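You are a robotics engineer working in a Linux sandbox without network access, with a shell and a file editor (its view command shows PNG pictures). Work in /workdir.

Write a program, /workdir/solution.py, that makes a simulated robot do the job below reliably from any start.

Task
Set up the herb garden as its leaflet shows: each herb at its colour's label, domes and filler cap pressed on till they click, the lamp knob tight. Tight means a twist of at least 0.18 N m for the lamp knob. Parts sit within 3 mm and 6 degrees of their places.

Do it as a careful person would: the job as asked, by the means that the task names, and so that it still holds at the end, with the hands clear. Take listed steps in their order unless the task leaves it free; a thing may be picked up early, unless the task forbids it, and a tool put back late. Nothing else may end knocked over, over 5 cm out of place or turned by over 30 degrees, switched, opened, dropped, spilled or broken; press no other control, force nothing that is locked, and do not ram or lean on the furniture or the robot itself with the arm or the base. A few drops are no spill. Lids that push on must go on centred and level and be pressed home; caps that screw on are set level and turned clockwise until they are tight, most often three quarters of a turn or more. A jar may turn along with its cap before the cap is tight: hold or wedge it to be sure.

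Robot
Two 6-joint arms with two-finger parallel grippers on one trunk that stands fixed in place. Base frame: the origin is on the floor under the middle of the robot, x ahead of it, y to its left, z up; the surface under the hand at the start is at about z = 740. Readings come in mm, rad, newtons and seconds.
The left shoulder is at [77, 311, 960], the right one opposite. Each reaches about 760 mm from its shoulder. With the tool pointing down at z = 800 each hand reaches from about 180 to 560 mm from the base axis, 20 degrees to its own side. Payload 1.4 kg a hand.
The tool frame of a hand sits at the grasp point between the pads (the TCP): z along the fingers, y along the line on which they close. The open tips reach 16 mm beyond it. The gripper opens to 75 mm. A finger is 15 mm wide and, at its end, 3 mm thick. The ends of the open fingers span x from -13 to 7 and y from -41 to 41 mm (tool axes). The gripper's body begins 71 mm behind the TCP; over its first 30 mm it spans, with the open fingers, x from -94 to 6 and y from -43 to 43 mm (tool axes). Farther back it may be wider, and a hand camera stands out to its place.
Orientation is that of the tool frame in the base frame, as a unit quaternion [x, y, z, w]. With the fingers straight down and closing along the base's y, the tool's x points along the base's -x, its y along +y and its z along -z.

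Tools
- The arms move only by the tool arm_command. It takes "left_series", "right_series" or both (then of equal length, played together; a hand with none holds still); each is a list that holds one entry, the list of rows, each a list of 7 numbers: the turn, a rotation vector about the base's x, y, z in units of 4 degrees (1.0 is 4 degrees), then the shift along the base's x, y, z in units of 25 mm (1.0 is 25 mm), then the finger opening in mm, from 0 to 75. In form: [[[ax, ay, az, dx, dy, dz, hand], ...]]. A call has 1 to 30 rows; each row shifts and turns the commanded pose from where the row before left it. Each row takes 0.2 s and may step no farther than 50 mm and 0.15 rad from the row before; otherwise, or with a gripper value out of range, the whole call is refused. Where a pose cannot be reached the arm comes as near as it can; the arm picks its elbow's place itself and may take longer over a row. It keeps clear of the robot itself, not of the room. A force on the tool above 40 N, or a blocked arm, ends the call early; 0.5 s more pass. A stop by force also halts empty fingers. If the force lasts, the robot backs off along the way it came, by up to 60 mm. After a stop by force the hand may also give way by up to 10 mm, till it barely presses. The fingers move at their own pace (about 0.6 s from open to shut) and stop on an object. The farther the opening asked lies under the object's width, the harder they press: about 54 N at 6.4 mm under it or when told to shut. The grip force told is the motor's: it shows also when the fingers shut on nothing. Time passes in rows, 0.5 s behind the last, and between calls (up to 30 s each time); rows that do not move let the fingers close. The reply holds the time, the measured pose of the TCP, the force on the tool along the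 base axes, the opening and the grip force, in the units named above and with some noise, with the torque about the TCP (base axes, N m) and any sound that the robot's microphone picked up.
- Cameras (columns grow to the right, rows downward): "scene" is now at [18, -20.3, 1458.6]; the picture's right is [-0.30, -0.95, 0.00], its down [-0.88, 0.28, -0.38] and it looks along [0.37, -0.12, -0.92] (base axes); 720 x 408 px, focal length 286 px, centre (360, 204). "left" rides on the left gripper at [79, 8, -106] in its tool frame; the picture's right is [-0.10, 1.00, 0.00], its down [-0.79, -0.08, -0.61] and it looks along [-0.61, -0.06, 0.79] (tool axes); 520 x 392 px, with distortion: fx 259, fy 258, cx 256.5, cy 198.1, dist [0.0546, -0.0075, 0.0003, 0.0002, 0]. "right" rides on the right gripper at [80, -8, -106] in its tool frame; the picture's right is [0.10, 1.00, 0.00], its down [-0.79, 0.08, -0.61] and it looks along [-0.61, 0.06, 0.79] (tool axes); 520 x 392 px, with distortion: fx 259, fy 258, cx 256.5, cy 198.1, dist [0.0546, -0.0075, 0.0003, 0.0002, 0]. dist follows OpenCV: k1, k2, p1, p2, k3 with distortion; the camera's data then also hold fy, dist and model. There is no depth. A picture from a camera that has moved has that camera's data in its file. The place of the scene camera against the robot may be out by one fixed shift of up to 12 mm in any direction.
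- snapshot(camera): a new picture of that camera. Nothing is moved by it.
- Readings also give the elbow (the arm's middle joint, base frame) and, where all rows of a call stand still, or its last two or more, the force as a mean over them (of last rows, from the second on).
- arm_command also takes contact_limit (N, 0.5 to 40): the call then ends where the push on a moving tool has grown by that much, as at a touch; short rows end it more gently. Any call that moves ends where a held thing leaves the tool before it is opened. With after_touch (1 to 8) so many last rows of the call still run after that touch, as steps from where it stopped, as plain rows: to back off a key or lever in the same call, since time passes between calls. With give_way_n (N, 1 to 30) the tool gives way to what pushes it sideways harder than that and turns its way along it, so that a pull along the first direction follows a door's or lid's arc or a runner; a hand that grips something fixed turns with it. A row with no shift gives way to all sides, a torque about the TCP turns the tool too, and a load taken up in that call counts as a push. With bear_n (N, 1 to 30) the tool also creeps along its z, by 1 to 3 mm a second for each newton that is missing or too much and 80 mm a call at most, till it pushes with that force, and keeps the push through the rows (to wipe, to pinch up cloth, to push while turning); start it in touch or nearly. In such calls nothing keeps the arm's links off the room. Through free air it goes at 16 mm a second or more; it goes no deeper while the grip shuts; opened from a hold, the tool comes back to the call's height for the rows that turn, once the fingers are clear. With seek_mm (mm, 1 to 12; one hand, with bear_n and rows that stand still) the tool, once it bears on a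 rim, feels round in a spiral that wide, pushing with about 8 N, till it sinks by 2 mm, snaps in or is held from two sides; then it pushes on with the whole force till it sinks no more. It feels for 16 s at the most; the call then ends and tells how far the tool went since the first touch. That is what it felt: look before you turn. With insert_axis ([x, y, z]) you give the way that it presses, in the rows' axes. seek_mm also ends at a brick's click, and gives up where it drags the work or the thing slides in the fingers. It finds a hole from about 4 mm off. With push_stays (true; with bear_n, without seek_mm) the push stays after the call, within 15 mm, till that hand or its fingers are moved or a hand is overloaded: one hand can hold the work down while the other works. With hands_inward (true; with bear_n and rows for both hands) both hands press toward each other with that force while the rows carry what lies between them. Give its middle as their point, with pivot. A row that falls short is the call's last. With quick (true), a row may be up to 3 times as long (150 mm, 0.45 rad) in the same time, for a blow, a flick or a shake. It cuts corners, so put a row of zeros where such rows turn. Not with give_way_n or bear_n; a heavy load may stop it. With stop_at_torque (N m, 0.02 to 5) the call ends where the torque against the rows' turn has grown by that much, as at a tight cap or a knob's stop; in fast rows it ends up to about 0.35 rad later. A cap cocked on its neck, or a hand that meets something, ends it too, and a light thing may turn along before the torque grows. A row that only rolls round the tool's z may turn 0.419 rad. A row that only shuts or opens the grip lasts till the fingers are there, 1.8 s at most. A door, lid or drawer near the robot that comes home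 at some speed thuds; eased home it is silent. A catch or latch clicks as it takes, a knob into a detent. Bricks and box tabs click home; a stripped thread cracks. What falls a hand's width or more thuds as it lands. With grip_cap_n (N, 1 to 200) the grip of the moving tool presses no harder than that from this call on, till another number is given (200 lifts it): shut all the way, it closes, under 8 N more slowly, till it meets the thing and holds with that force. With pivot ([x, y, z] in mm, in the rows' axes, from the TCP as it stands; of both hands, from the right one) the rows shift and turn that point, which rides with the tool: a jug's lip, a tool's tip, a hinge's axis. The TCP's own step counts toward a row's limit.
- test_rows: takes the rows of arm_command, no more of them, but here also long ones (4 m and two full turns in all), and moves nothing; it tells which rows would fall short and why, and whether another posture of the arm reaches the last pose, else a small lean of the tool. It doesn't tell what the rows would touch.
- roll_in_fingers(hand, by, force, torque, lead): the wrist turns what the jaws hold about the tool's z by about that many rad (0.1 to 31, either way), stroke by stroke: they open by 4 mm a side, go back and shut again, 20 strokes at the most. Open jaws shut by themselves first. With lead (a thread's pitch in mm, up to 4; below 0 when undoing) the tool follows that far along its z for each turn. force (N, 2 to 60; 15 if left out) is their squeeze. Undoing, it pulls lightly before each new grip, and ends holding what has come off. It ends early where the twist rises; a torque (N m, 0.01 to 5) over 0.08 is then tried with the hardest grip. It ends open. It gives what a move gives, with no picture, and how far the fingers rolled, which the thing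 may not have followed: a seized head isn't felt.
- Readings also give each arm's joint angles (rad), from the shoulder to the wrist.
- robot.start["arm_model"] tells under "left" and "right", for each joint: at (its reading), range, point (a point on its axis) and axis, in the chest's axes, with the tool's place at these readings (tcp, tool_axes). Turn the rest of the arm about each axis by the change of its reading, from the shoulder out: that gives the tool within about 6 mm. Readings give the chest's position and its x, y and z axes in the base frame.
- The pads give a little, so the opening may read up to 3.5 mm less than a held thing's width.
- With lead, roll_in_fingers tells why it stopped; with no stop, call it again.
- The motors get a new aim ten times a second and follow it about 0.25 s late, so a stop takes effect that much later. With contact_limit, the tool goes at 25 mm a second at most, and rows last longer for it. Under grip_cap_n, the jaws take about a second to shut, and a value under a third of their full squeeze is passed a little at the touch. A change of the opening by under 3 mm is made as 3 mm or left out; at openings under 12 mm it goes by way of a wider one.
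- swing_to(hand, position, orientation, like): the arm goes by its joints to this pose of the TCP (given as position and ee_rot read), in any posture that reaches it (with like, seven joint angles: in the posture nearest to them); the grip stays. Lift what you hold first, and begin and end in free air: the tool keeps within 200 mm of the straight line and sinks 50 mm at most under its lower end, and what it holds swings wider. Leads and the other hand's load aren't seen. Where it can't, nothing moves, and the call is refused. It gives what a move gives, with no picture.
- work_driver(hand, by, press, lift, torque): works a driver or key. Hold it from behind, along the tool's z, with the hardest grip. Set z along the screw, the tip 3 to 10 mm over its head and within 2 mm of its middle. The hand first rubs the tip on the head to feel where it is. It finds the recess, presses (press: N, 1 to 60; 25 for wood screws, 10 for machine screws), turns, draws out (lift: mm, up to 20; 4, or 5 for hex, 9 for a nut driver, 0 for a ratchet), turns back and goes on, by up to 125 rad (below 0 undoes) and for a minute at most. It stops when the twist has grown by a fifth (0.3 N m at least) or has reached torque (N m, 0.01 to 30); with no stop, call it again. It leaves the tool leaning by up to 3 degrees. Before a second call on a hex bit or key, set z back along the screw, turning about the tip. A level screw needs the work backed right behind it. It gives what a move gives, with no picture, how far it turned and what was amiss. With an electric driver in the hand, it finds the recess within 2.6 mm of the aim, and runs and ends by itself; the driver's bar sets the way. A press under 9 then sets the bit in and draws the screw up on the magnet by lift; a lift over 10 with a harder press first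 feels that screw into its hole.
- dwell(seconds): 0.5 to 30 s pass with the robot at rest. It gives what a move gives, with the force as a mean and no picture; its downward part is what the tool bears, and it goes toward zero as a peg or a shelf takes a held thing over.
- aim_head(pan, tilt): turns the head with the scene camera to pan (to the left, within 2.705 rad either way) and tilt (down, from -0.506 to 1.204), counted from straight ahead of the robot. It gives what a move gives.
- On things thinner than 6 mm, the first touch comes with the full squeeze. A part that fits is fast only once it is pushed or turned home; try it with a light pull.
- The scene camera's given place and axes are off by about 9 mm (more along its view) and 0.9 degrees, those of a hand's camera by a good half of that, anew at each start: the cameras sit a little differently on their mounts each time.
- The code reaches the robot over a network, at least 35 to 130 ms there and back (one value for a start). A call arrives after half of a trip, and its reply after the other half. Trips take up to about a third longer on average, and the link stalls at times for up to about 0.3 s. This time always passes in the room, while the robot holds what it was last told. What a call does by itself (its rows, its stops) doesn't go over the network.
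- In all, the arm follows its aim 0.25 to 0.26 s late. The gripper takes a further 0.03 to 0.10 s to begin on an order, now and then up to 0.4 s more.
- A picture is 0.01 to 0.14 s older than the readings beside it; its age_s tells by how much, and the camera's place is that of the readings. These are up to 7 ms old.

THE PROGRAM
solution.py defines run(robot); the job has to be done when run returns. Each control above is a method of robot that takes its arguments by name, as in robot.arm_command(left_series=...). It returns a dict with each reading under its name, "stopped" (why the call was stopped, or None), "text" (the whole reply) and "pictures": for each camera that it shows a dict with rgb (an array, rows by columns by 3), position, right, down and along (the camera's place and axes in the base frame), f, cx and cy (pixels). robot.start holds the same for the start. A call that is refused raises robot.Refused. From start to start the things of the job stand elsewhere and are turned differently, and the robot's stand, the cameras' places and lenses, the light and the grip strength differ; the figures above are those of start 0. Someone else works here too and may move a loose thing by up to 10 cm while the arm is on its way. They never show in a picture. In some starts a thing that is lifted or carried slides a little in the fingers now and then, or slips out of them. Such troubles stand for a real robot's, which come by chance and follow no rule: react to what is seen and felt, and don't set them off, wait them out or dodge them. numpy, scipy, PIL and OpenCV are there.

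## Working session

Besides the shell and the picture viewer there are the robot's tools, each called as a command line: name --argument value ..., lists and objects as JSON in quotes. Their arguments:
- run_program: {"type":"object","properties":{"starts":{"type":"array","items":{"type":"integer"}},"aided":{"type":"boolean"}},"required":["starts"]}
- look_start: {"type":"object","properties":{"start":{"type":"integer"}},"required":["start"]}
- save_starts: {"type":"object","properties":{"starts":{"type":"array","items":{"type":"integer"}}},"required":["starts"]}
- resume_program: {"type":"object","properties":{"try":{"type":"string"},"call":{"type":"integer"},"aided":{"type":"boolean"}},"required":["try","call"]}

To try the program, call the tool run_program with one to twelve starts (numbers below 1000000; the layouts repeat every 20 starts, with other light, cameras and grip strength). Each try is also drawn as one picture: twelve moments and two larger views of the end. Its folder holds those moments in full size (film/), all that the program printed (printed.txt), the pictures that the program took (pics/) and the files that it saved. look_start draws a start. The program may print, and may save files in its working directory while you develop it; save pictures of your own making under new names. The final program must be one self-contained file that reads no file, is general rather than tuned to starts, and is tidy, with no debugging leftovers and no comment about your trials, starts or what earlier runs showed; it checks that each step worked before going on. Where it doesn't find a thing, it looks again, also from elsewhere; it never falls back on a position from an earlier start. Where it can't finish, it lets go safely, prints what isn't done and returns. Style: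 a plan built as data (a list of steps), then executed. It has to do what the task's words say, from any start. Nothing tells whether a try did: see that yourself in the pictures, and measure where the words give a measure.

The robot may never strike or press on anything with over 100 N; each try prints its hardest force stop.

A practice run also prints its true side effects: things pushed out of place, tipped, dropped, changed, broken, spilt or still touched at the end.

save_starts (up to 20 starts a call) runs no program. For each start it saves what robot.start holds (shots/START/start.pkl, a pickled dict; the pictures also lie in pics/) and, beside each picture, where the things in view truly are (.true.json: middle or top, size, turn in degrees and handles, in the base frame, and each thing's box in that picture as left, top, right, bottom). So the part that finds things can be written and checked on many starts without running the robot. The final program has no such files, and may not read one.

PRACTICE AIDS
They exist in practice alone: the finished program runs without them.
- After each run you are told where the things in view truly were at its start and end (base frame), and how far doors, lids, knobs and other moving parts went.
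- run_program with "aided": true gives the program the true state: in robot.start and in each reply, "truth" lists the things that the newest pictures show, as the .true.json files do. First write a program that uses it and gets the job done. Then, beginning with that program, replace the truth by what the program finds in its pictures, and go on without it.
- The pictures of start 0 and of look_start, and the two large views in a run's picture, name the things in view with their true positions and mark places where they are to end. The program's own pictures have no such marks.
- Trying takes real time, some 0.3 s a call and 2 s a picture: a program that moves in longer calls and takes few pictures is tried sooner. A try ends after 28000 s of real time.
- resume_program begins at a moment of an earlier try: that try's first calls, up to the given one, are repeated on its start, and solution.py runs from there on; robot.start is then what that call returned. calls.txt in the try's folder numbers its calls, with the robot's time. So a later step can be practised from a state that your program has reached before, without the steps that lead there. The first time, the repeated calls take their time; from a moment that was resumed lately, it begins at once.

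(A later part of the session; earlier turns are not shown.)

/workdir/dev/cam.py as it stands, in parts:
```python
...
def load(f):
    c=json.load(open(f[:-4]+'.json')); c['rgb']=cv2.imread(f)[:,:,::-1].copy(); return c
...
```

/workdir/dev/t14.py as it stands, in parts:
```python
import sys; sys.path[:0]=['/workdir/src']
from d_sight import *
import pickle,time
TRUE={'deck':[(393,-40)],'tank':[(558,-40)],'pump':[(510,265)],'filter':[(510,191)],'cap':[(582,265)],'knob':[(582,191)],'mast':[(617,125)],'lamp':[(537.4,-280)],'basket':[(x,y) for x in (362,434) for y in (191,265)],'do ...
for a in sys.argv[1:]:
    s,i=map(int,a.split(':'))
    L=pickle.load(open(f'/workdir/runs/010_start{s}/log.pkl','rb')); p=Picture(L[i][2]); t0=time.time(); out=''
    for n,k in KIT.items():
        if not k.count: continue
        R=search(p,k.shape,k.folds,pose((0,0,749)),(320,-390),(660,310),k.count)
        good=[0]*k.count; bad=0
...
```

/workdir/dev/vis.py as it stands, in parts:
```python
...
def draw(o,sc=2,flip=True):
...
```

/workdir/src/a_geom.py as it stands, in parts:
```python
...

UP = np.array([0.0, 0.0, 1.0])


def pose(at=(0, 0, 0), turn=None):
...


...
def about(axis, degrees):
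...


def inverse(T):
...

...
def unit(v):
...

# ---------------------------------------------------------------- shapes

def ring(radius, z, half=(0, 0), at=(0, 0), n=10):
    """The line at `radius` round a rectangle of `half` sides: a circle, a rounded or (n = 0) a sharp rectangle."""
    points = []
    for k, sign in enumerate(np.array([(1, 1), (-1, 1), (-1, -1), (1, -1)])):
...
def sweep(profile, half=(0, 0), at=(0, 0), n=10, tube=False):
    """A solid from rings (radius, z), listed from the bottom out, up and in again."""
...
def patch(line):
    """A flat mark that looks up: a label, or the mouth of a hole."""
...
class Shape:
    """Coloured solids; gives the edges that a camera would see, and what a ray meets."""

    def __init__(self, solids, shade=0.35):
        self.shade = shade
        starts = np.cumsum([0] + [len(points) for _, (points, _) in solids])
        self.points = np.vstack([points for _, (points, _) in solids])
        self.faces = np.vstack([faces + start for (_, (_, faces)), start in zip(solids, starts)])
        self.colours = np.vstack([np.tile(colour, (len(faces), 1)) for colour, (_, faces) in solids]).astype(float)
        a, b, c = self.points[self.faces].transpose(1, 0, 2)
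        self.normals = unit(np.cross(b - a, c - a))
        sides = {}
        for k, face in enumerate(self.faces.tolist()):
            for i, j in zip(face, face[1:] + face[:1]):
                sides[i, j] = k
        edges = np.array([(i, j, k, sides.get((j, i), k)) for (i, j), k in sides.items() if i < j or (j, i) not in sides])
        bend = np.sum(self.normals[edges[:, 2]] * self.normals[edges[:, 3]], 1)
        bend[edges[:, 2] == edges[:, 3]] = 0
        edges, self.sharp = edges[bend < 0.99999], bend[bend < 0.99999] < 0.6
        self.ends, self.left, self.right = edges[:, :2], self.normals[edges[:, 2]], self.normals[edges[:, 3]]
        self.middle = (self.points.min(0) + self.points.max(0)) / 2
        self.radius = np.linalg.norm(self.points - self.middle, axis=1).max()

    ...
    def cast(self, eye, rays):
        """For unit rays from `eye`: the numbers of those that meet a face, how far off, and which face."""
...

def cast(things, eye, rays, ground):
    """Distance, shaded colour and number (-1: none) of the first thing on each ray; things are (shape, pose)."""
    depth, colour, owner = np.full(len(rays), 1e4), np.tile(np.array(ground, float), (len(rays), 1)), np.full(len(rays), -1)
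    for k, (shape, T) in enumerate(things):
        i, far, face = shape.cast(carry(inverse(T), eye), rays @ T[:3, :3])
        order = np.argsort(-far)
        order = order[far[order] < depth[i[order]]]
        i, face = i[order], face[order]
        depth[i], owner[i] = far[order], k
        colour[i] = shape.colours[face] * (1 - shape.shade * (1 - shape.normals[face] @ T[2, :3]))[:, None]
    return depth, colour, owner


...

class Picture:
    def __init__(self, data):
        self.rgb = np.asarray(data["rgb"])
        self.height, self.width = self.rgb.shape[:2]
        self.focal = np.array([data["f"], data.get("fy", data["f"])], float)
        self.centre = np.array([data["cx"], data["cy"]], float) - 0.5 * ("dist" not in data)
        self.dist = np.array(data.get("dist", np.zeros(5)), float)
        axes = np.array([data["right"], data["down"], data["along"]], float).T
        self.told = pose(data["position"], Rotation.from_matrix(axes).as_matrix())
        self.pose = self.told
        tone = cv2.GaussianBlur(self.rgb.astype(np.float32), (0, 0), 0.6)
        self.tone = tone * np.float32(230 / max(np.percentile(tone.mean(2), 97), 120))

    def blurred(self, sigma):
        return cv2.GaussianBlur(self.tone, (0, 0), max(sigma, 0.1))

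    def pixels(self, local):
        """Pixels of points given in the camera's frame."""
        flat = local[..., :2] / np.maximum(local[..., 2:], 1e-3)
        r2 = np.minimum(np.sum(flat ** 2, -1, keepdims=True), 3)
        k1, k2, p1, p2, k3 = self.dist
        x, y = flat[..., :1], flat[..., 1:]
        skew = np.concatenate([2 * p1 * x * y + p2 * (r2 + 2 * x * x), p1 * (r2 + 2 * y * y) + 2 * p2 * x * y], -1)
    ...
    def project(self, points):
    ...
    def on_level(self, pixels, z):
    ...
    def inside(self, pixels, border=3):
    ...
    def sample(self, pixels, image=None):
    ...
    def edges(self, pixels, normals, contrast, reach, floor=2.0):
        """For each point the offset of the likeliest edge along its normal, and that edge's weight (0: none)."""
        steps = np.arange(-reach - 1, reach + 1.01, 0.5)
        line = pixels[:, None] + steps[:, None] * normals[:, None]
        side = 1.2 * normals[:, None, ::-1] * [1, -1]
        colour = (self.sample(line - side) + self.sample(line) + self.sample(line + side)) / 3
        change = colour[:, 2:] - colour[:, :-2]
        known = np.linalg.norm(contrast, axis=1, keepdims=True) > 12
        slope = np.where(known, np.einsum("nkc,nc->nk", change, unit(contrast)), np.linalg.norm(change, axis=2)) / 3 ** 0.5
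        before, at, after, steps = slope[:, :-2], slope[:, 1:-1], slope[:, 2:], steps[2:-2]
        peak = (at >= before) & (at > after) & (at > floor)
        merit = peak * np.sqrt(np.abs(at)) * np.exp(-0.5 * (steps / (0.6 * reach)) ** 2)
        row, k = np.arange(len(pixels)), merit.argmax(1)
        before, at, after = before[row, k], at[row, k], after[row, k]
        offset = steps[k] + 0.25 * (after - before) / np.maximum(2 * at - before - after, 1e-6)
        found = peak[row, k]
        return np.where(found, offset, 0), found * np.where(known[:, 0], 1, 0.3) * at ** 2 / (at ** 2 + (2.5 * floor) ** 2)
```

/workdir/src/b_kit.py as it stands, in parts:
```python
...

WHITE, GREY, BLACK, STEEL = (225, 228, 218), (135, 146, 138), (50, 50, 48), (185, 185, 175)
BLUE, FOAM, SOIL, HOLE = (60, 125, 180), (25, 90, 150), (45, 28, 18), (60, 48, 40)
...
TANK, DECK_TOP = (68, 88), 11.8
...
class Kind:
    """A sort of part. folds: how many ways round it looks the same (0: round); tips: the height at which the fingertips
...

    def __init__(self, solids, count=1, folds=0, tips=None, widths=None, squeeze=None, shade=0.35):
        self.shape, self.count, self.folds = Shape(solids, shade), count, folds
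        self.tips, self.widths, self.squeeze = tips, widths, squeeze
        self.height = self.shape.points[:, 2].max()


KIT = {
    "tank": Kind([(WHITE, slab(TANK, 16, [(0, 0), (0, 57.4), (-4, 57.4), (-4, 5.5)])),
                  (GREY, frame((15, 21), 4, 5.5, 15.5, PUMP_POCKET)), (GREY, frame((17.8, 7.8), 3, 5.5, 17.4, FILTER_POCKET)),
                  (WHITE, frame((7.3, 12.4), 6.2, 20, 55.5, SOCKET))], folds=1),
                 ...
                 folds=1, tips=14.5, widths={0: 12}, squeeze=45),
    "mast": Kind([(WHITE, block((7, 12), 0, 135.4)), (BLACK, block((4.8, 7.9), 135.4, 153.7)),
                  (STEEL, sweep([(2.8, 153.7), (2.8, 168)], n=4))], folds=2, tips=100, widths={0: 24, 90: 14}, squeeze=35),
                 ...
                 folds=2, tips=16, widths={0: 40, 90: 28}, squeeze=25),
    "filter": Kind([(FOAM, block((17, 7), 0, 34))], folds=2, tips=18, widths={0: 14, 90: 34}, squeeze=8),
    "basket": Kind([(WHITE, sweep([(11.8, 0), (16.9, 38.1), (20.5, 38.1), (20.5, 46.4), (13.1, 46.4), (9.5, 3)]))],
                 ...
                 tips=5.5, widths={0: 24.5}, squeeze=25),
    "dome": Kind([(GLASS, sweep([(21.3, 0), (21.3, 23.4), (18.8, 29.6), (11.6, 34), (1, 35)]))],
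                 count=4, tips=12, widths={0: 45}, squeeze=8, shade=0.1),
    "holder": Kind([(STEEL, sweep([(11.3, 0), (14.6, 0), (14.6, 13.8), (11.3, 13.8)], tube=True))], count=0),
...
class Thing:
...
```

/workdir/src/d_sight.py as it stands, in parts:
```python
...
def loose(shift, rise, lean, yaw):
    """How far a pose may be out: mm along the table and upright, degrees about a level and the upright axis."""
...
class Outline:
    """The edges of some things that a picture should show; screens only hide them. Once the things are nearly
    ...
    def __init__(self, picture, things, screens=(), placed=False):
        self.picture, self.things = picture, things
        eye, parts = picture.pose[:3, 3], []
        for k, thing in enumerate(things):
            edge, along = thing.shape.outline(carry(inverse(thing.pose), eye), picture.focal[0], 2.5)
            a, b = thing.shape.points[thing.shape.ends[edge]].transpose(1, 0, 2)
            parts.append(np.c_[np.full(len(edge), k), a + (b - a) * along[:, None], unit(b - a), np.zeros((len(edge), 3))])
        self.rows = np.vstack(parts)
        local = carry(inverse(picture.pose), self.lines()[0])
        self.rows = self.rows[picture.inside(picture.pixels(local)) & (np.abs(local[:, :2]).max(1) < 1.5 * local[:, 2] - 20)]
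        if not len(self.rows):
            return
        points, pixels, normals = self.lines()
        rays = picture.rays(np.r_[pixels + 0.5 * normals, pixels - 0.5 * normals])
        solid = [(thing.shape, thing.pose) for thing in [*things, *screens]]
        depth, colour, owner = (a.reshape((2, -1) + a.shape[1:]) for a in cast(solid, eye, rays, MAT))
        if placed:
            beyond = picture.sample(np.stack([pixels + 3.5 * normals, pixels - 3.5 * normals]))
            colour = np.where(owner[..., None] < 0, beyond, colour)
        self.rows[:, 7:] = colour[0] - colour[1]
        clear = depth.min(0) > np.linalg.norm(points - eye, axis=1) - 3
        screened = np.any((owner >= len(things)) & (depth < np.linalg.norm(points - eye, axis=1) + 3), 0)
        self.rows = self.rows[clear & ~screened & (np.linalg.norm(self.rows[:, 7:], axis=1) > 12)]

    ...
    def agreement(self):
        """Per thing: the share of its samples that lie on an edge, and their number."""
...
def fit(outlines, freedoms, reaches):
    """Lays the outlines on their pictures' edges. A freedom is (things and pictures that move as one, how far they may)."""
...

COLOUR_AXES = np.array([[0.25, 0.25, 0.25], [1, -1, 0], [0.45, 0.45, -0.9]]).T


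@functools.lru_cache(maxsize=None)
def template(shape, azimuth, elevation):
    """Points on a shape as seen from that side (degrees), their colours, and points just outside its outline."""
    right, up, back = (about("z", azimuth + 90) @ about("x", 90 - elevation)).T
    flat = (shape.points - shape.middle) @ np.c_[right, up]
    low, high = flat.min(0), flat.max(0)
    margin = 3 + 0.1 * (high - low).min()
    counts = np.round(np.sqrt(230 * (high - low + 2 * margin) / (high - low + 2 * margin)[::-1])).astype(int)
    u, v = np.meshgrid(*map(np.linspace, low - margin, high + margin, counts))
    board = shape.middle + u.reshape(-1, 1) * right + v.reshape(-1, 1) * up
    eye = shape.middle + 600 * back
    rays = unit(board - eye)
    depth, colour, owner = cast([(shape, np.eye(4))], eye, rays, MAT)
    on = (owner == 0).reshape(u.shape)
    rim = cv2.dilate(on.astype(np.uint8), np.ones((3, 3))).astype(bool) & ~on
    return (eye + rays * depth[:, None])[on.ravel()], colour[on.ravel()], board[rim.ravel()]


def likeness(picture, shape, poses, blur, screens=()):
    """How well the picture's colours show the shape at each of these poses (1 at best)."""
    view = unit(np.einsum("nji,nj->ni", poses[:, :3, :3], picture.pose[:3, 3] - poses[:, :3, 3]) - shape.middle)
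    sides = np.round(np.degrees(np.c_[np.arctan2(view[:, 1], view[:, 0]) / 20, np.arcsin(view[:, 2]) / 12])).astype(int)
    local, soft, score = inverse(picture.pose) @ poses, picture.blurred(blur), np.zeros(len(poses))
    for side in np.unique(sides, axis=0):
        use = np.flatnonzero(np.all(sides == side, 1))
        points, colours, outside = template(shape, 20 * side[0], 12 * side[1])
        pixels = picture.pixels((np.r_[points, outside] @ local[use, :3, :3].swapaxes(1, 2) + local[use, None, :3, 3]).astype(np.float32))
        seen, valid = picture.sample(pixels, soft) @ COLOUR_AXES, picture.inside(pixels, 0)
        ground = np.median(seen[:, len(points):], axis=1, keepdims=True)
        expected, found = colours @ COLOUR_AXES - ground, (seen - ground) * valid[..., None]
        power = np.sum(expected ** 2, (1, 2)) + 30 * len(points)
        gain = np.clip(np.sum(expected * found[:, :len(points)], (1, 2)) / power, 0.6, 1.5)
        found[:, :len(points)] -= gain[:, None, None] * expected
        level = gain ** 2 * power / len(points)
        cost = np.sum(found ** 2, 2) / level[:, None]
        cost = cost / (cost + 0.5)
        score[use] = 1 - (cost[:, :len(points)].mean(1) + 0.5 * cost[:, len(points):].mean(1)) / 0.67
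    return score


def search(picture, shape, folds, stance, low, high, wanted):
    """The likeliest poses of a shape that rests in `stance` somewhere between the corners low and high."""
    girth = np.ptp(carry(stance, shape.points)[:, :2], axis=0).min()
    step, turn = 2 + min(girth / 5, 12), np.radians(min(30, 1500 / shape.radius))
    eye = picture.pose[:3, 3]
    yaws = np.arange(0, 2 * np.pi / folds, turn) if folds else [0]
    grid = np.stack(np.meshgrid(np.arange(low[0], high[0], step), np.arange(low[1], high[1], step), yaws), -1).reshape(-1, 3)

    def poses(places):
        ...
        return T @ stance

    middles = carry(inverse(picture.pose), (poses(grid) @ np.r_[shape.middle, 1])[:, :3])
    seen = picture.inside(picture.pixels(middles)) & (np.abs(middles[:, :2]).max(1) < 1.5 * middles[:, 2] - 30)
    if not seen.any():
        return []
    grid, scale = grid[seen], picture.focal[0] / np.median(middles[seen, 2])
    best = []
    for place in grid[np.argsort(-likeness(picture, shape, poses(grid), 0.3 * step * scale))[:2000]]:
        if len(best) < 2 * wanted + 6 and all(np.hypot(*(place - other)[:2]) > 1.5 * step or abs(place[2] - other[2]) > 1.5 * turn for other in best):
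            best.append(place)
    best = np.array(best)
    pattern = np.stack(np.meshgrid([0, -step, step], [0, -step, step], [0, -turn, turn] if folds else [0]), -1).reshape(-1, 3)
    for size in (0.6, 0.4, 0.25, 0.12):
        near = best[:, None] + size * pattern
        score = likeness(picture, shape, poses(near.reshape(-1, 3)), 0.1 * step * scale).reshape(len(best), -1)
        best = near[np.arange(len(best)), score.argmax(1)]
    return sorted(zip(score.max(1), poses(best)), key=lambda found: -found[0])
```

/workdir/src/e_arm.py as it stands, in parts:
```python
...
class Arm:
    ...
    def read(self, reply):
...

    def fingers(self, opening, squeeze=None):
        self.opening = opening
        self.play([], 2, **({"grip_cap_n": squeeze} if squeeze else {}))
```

View /workdir/pics/m.png

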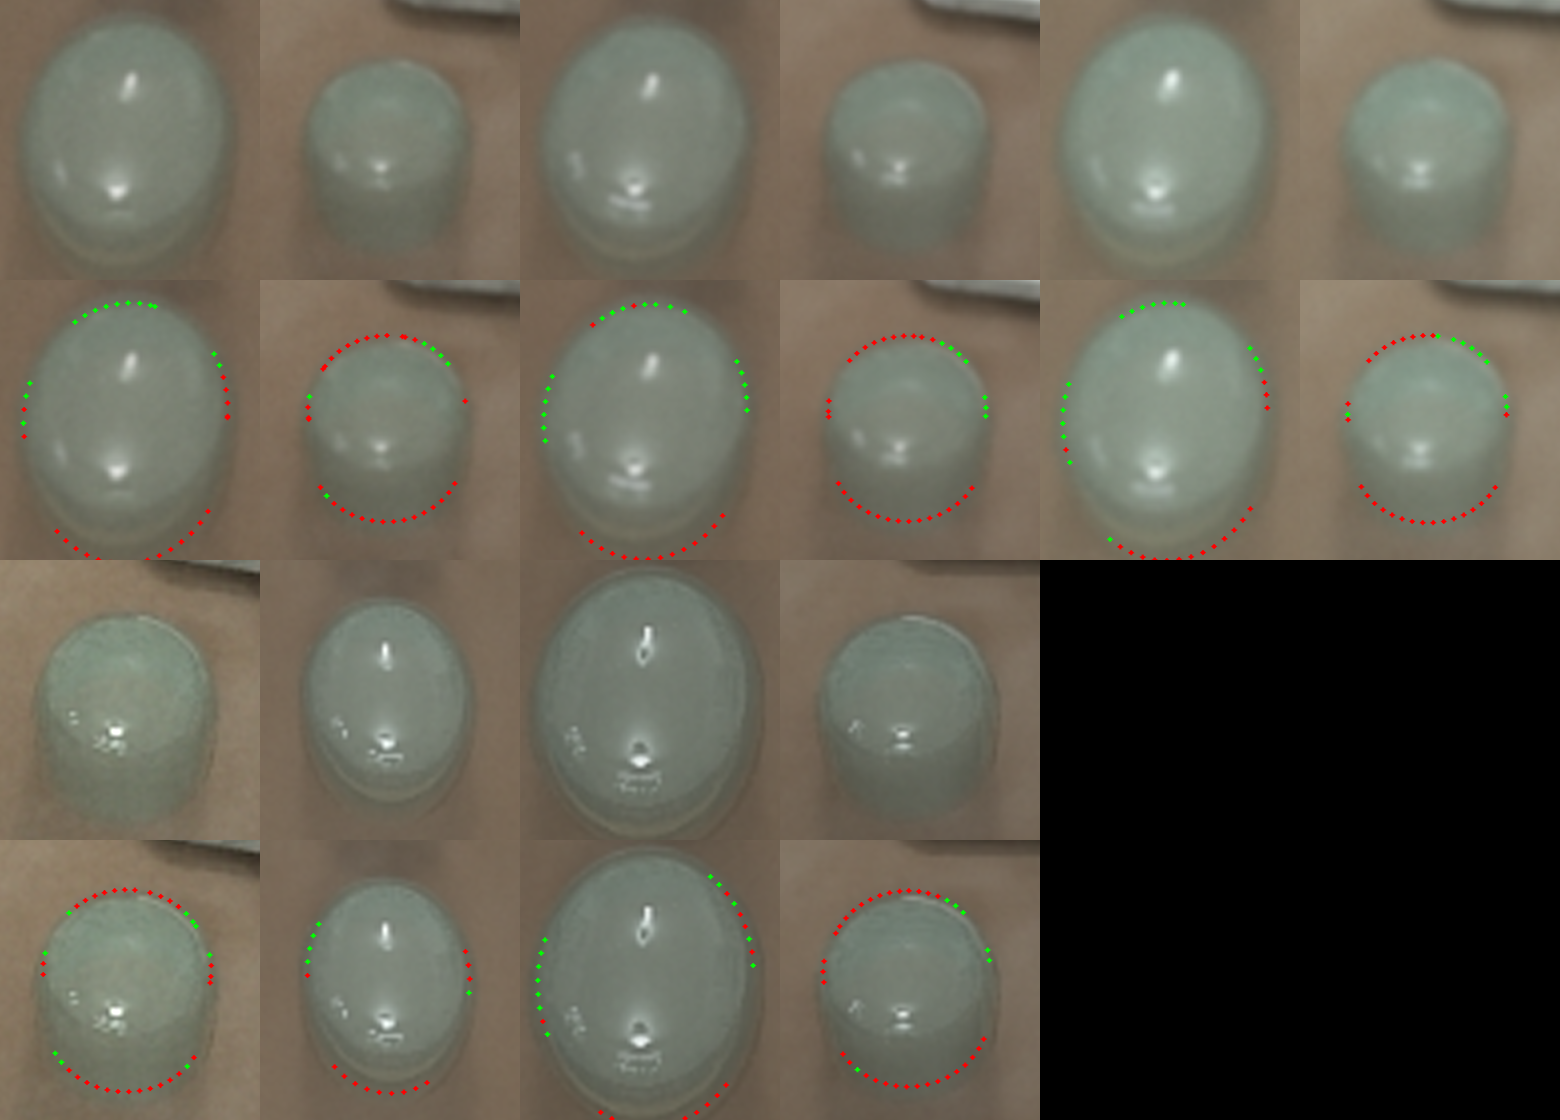

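```bash
cd /workdir; python - <<'E'
import re
p='src/a_geom.py'; s=open(p).read()
s=s.replace('''    def __init__(self, solids, shade=0.35):
        self.shade = shade
''','''    def __init__(self, solids):
        self.clear = solids[0][0] == GLASS
''')
s=s.replace('''def cast(things, eye, rays, ground):''','''def cast(things, eye, rays):''')
s=s.replace('np.tile(np.array(ground, float), (len(rays), 1))','np.tile(np.array(MAT, float), (len(rays), 1))')
s=s.replace('(1 - shape.shade * (1 - shape.normals[face] @ T[2, :3]))[:, None]','(1 - (0.15 if shape.clear else 0.45) * (1 - shape.normals[face] @ T[2, :3]))[:, None]')
s=s.replace('''# ---------------------------------------------------------------- shapes
''','''# ---------------------------------------------------------------- shapes

MAT, GLASS = (122, 98, 80), (134, 134, 120)

''')
s=s.replace('''class Picture:
    def __init__(self, data):''','''def hues(colour):
    """Log brightness, redness and yellowness."""
    red, green, blue = np.moveaxis(np.maximum(np.asarray(colour, np.float32)[..., :3], 0), -1, 0)
    total = red + green + blue + 60
    return np.stack([np.log(total), (red - green) / total, (green - blue) / total], -1)


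def kinship(seen, expected):
    """From 1 for hues that the same stuff shows in some light, to 0."""
    miss, vivid = (seen - expected) ** 2, 0.022 + 0.3 * np.linalg.norm(expected[..., 1:], axis=-1)
    return np.exp(-0.5 * (miss[..., 0] / 0.3 ** 2 + (miss[..., 1] + miss[..., 2]) / vivid ** 2))


class Picture:
    """tone holds the colours, balanced on the mat, and as a fourth channel the green tint of clear plastic."""

    def __init__(self, data):''')
s=s.replace('''        tone = cv2.GaussianBlur(self.rgb.astype(np.float32), (0, 0), 0.6)
        self.tone = tone * np.float32(230 / max(np.percentile(tone.mean(2), 97), 120))
''','''        tone = cv2.GaussianBlur(self.rgb.astype(np.float32), (0, 0), 0.6)
        grid = np.mgrid[4:self.width:6, 4:self.height:6].reshape(2, -1).T
        x, y, _ = self.on_level(grid, TABLE).T
        colours = tone[grid[:, 1], grid[:, 0]][(np.abs(x - 480) < 200) & (np.abs(y) < 360)]
        mat = np.array(MAT) * (0.97, 1.04, 1.08)
        for width in (0.03, 0.02, 0.015, 0.015):
            weight = np.exp(-0.5 * np.sum(((hues(colours) - hues(mat)) / [10 * width, width, width]) ** 2, 1))
            mat = (weight @ colours + 10 * mat) / (weight.sum() + 10)
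        tone *= MAT / mat
        tint = cv2.GaussianBlur(np.clip(-2000 * hues(tone)[..., 1], -160, 10), (0, 0), 1.2)
        self.tone = np.dstack([tone, tint])
''')
s=s.replace('''UP = np.array([0.0, 0.0, 1.0])
''','''UP = np.array([0.0, 0.0, 1.0])
TABLE = 745.0                                             # roughly; the pictures tell the rest
''')
s=s.replace("np.linalg.norm(change, axis=2))","np.linalg.norm(change[..., :3], axis=2))")
open(p,'w').write(s)

p='src/b_kit.py'; s=open(p).read()
a=s.index('WHITE, GREY'); b=s.index('HOLES =')
s=s[:a]+'''WHITE, PALE, GREY, BLACK = (245, 236, 225), (180, 172, 160), (153, 153, 143), (66, 63, 60)
STEEL, SHEEN, RUBBER, HOLE = (170, 165, 155), (235, 205, 180), (48, 48, 48), (60, 49, 40)
BLUE, FOAM, SOIL = (80, 135, 182), (42, 102, 152), (50, 34, 22)
HERBS = {"basil": (80, 150, 68), "dill": (234, 185, 57), "thyme": (144, 91, 163), "chive": (234, 126, 59)}
'''+s[b:]
s=s.replace(", squeeze=None, shade=0.35):",", squeeze=None):").replace("Shape(solids, shade)","Shape(solids)").replace(", squeeze=8, shade=0.1)",", squeeze=8)")
s=s.replace('"mast": Kind([(WHITE, block','"mast": Kind([(SHEEN, block')
s=s.replace('''(-4, 57.4), (-4, 5.5)])),
''','''(-4, 57.4), (-4, 5.5)])), (PALE, patch(ring(12, 5.5, np.subtract(TANK, 16), n=5))),
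''')
s=s.replace("sweep([(21.3, 0), (21.3, 23.4), (18.8, 29.6), (11.6, 34), (1, 35)])","sweep([(21.6, 0), (21.6, 23), (18.9, 29.4), (11.6, 33.6), (1, 34.6)])")
open(p,'w').write(s)

p='src/d_sight.py'; s=open(p).read()
s=s.replace("np.zeros((len(edge), 3))])","np.zeros((len(edge), 4))])").replace("cast(solid, eye, rays, MAT)","cast(solid, eye, rays)")
s=s.replace('''        if placed:
            beyond = picture.sample(np.stack([pixels + 3.5 * normals, pixels - 3.5 * normals]))
            colour = np.where(owner[..., None] < 0, beyond, colour)
        self.rows[:, 7:] = colour[0] - colour[1]
''','''        if placed:
            beyond = picture.sample(np.stack([pixels + 3.5 * normals, pixels - 3.5 * normals]))
            colour = np.where(owner[..., None] < 0, beyond[..., :3], colour)
        glass = np.array([shape.clear for shape, _ in solid] + [False])[owner]
        self.rows[:, 7:10] = (colour[0] - colour[1]) * ~glass.any(0)[:, None]
        self.rows[:, 10] = 60.0 * (1 * glass[0] - glass[1]) * (owner.min(0) < 0)
''')
a=s.index('COLOUR_AXES'); b=s.index('def search')
s=s[:a]+'''@functools.lru_cache(maxsize=None)
def template(shape, azimuth, elevation):
    """Points on a shape and just outside its outline as seen from that side (degrees), the shape's hues there,
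    and what each point counts for when it shows that hue."""
    right, up, back = (about("z", azimuth + 90) @ about("x", 90 - elevation)).T
    flat = (shape.points - shape.middle) @ np.c_[right, up]
    low, high = flat.min(0), flat.max(0)
    margin = 3 + 0.1 * (high - low).min()
    counts = np.round(np.sqrt(260 * (high - low + 2 * margin) / (high - low + 2 * margin)[::-1])).astype(int)
    u, v = np.meshgrid(*map(np.linspace, low - margin, high + margin, counts))
    board = shape.middle + u.reshape(-1, 1) * right + v.reshape(-1, 1) * up
    eye = shape.middle + 600 * back
    rays = unit(board - eye)
    depth, colour, owner = cast([(shape, np.eye(4))], eye, rays)
    on = owner == 0
    distance = np.linalg.norm(board[~on, None] - board[on], axis=2)
    rim = np.abs(distance.min(1) - margin) < 0.6 * margin
    shades = hues(np.r_[colour[on], colour[on][distance[rim].argmin(1)]])
    worth = 1.05 - kinship(hues(MAT), shades)
    worth[:on.sum()] /= worth[:on.sum()].sum()
    worth[on.sum():] /= -worth[on.sum():].sum() / 0.8
    return np.r_[(eye + rays * depth[:, None])[on], board[~on][rim]], shades, worth


def likeness(picture, shape, poses, blur):
    """How well the picture's colours show the shape at each of these poses (1 at best)."""
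    view = unit(np.einsum("nji,nj->ni", poses[:, :3, :3], picture.pose[:3, 3] - poses[:, :3, 3]) - shape.middle)
    sides = np.round(np.degrees(np.c_[np.arctan2(view[:, 1], view[:, 0]) / 20, np.arcsin(view[:, 2]) / 12])).astype(int)
    local, soft, score = inverse(picture.pose) @ poses, hues(picture.blurred(blur)), np.zeros(len(poses))
    for side in np.unique(sides, axis=0):
        use = np.flatnonzero(np.all(sides == side, 1))
        points, shades, worth = template(shape, 20 * side[0], 12 * side[1])
        pixels = picture.pixels((points @ local[use, :3, :3].swapaxes(1, 2) + local[use, None, :3, 3]).astype(np.float32))
        score[use] = np.where(picture.inside(pixels, 0), kinship(picture.sample(pixels, soft), shades), 0.3) @ worth
    return score


'''+s[b:]
s=s.replace("0.3 * step * scale","0.15 * step * scale").replace("0.1 * step * scale","0")
open(p,'w').write(s)
E
cd dev; export OMP_NUM_THREADS=1; python t14.py 0:0 3:0 10:0 11:0 12:0 11:1 11:5 0:1 0:5; python t15.py
```

```text
0:0  tank 77/65 deck 79/70 lamp 86/59 mast 29/32 pump 60/0 filt 63/0 bask 64,69,69,65/38 basi 52/17 dill 59/25 thym 53/16 chiv 56/30 cap 68/41 knob 58/47 dome 70,70,70,70/45 9s
3:0  tank 73/64 deck 74/65 lamp 84/61 mast 0/27 pump 62/0 filt 61/0 bask 66,69,67,69/41 basi 55/17 dill 56/23 thym 58/17 chiv 46/24 cap 73/36 knob 57/46 dome 71,73,71,70/41 8s
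10:0  tank 72/64 deck 78/69 lamp 81/57 mast 0/31 pump 63/53 filt 57/0 bask 60,59,61,60/36 basi 51/17 dill 55/23 thym 53/17 chiv 54/26 cap 64/37 knob 60/46 dome 68,69,69,68/42 8s
11:0  tank 64/52 deck 79/70 lamp 85/59 mast 26/30 pump 61/0 filt 58/0 bask 64,67,68,66/38 basi 46/9 dill 50/17 thym 48/9 chiv 47/19 cap 62/44 knob 63/47 dome 69,70,70,69/44 8s
12:0  tank 73/62 deck 77/68 lamp 86/64 mast 0/32 pump 59/0 filt 56/0 bask 67,70,67,67/40 basi 54/18 dill 60/25 thym 56/18 chiv 51/28 cap 62/39 knob 61/45 dome 70,70,71,71/44 8s
11:1  tank 0/54 deck 61/58 lamp 0/30 mast 0/33 pump 71/36 filt 63/47 bask 69,64,64,65/39 basi 62/26 dill 57/30 thym 58/25 chiv 51/42 cap 50/59 knob 35/50 dome 0,0,0,0/44 6s
11:5  tank 50/49 deck 65/56 lamp 0/64 mast 0/56 pump 0/39 filt 56/0 bask 0,0,0,0/40 basi 0/36 dill 59/39 thym 61/34 chiv 45/56 cap 0/56 knob 0/43 dome 58,0,73,0/72 7s
0:1  tank 49/47 deck 61/57 lamp 32/26 mast 0/36 pump 69/35 filt 63/0 bask 60,61,65,64/40 basi 69/29 dill 65/36 thym 63/29 chiv 60/35 cap 58/37 knob 40/50 dome 0,0,0,0/45 7s
0:5  tank 49/50 deck 64/58 lamp 73/56 mast 0/54 pump 0/35 filt 54/0 bask 0,0,0,0/39 basi 0/31 dill 52/34 thym 56/29 chiv 51/36 cap 0/54 knob 36/37 dome 73,69,70,71/39 8s
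0.29
[('basil', [0.85, 0.87, 0.92]), ('basket', [0.64, 0.73, 0.79]), ('cap', [0.73, 0.79, 0.85]), ('chive', [0.73, 0.84, 0.94]), ('deck', [0.86, 0.88, 0.94]), ('dill', [0.85, 0.92, 0.97]), ('dome', [0.11, 0.46, 0.6]), ('filter', [0.89, 0.91, 0.98]), ('holder', [0.52, 0.73, 0.87]), ('knob', [0.2, 0.36, 0.52]), ('lamp', [0.43, 0.74, 0.89]), ('mast', [0.74, 0.8, 0.92]), ('pump', [0.85, 0.87, 0.94]), ('stand', [0.33, 0.46, 0.75]), ('tank', [0.75, 0.78, 0.84]), ('thyme', [0.71, 0.82, 0.87])]
```

```bash
cd /workdir/dev; cat > t18.py <<'E'
from vis import *
S=pickle.load(open('survey.pkl','rb'))
ims=[]
for name,xy,h0,n in (('knob',(582,191),'left',5),('stand',(617,125),'left',3),('dome',(360,-215),'right',4)):
  k=0
  for s,h,d,T,sc,ag in S:
    if h!=h0: continue
    p=Picture(d); p.pose=T
    t=Thing(name,pose((*xy,749))); c=p.project(t.middle)
    if not p.inside(c,45) or np.linalg.norm(T[:3,3]-t.middle)>350 or k>=n: continue
    k+=1; z=4 if name=='dome' else 7
    o=Outline(p,[t],sc,True); fit([o],[([t],loose(3,0,0,0))],(3,2,2)); print(name,t.pose[:2,3]-xy,o.agreement()[t])
    im=draw(o,z,False); raw=cv2.resize(p.rgb[:,:,::-1],None,fx=z,fy=z,interpolation=cv2.INTER_CUBIC)
    x,y=(c*z).astype(int); f=lambda i:i[y-140:y+140,x-130:x+130][::-1,::-1]
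    ims.append(np.vstack([f(raw),f(im)]))
cv2.imwrite('/workdir/pics/m.png',grid(ims[:12],6))
E
python t18.py
```

```text
knob [-0.01  3.85] (np.float64(0.9885772711725448), np.int64(36))
knob [-0.37  3.64] (np.float64(1.0), np.int64(35))
knob [-0.17  3.84] (np.float64(1.0), np.int64(35))
knob [-0.17  3.84] (np.float64(0.9478068408589978), np.int64(35))
knob [-0.06  3.9 ] (np.float64(0.9836454400489915), np.int64(35))
dome [0.69 0.32] (np.float64(0.911564166298898), np.int64(34))
dome [0.38 0.17] (np.float64(1.0), np.int64(25))
dome [0.74 0.21] (np.float64(0.8378378378378378), np.int64(37))
dome [ 0.38 -0.12] (np.float64(1.0), np.int64(24))
```

View /workdir/pics/m.png

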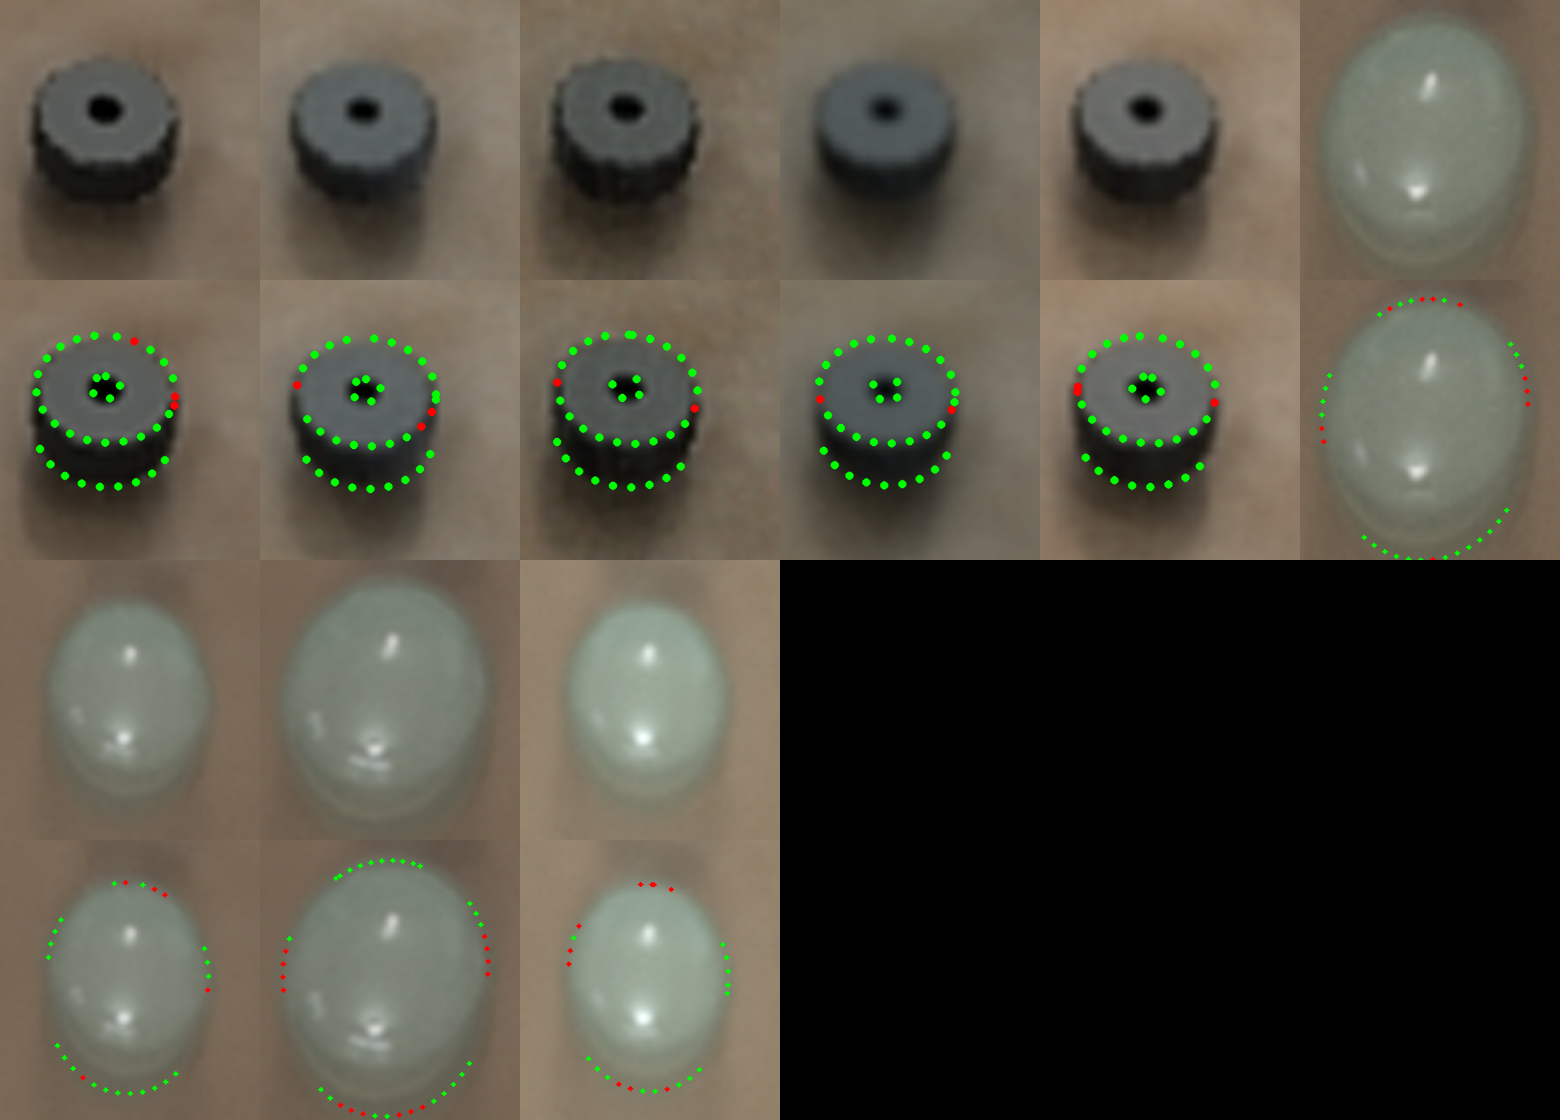

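```bash
cd /workdir; python - <<'E'
import pickle,numpy as np
s=pickle.load(open('shots/0/start.pkl','rb'))
m=s['arm_model']['left']; print(m['range']); print(np.round(m['point'])); print(m['tcp']); print(list(s.keys()))
E
tail -5 runs/010_start0/calls.txt | cut -c1-300; ls runs/010_start0/pics | head -5; grep -l seek runs/*/calls.txt | head; cat runs/009_start2/printed.txt | tail -30 | cut -c1-400
```

```text
[[-2.58309, 3.01942], [-1.53589, 2.05949], [0.0, 0.0], [0.03491, 3.05433], [-1.53589, 1.53589], [0.03491, 3.10669], [-2.05949, 2.05949]]
[[ 60. 300. -41.]
 [ 77. 311.   0.]
 [ 77. 311.   0.]
 [ 97. 324. 263.]
 [309. 460. 256.]
 [343. 482. 182.]
 [310. 461. 147.]]
[265.5, 462.0, 16.1]
['stopped', 'text', 'clock', 'left_position', 'left_ee_rot', 'left_contact_force', 'left_ft_torque', 'left_grip_width', 'left_finger_force', 'left_joint angles', 'left_elbow', 'right_position', 'right_ee_rot', 'right_contact_force', 'right_ft_torque', 'right_grip_width', 'right_finger_force', 'right_joint angles', 'right_elbow', 'chest position', 'chest axes', 'head pan, tilt', 'pictures', 'arm_model']
86 96.2 s arm_command
87 97.3 s arm_command
88 98.3 s arm_command
89 99.4 s arm_command
90 103.4 s arm_command
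000_left.json
000_left.png
000_right.json
000_right.png
000_scene.json
```

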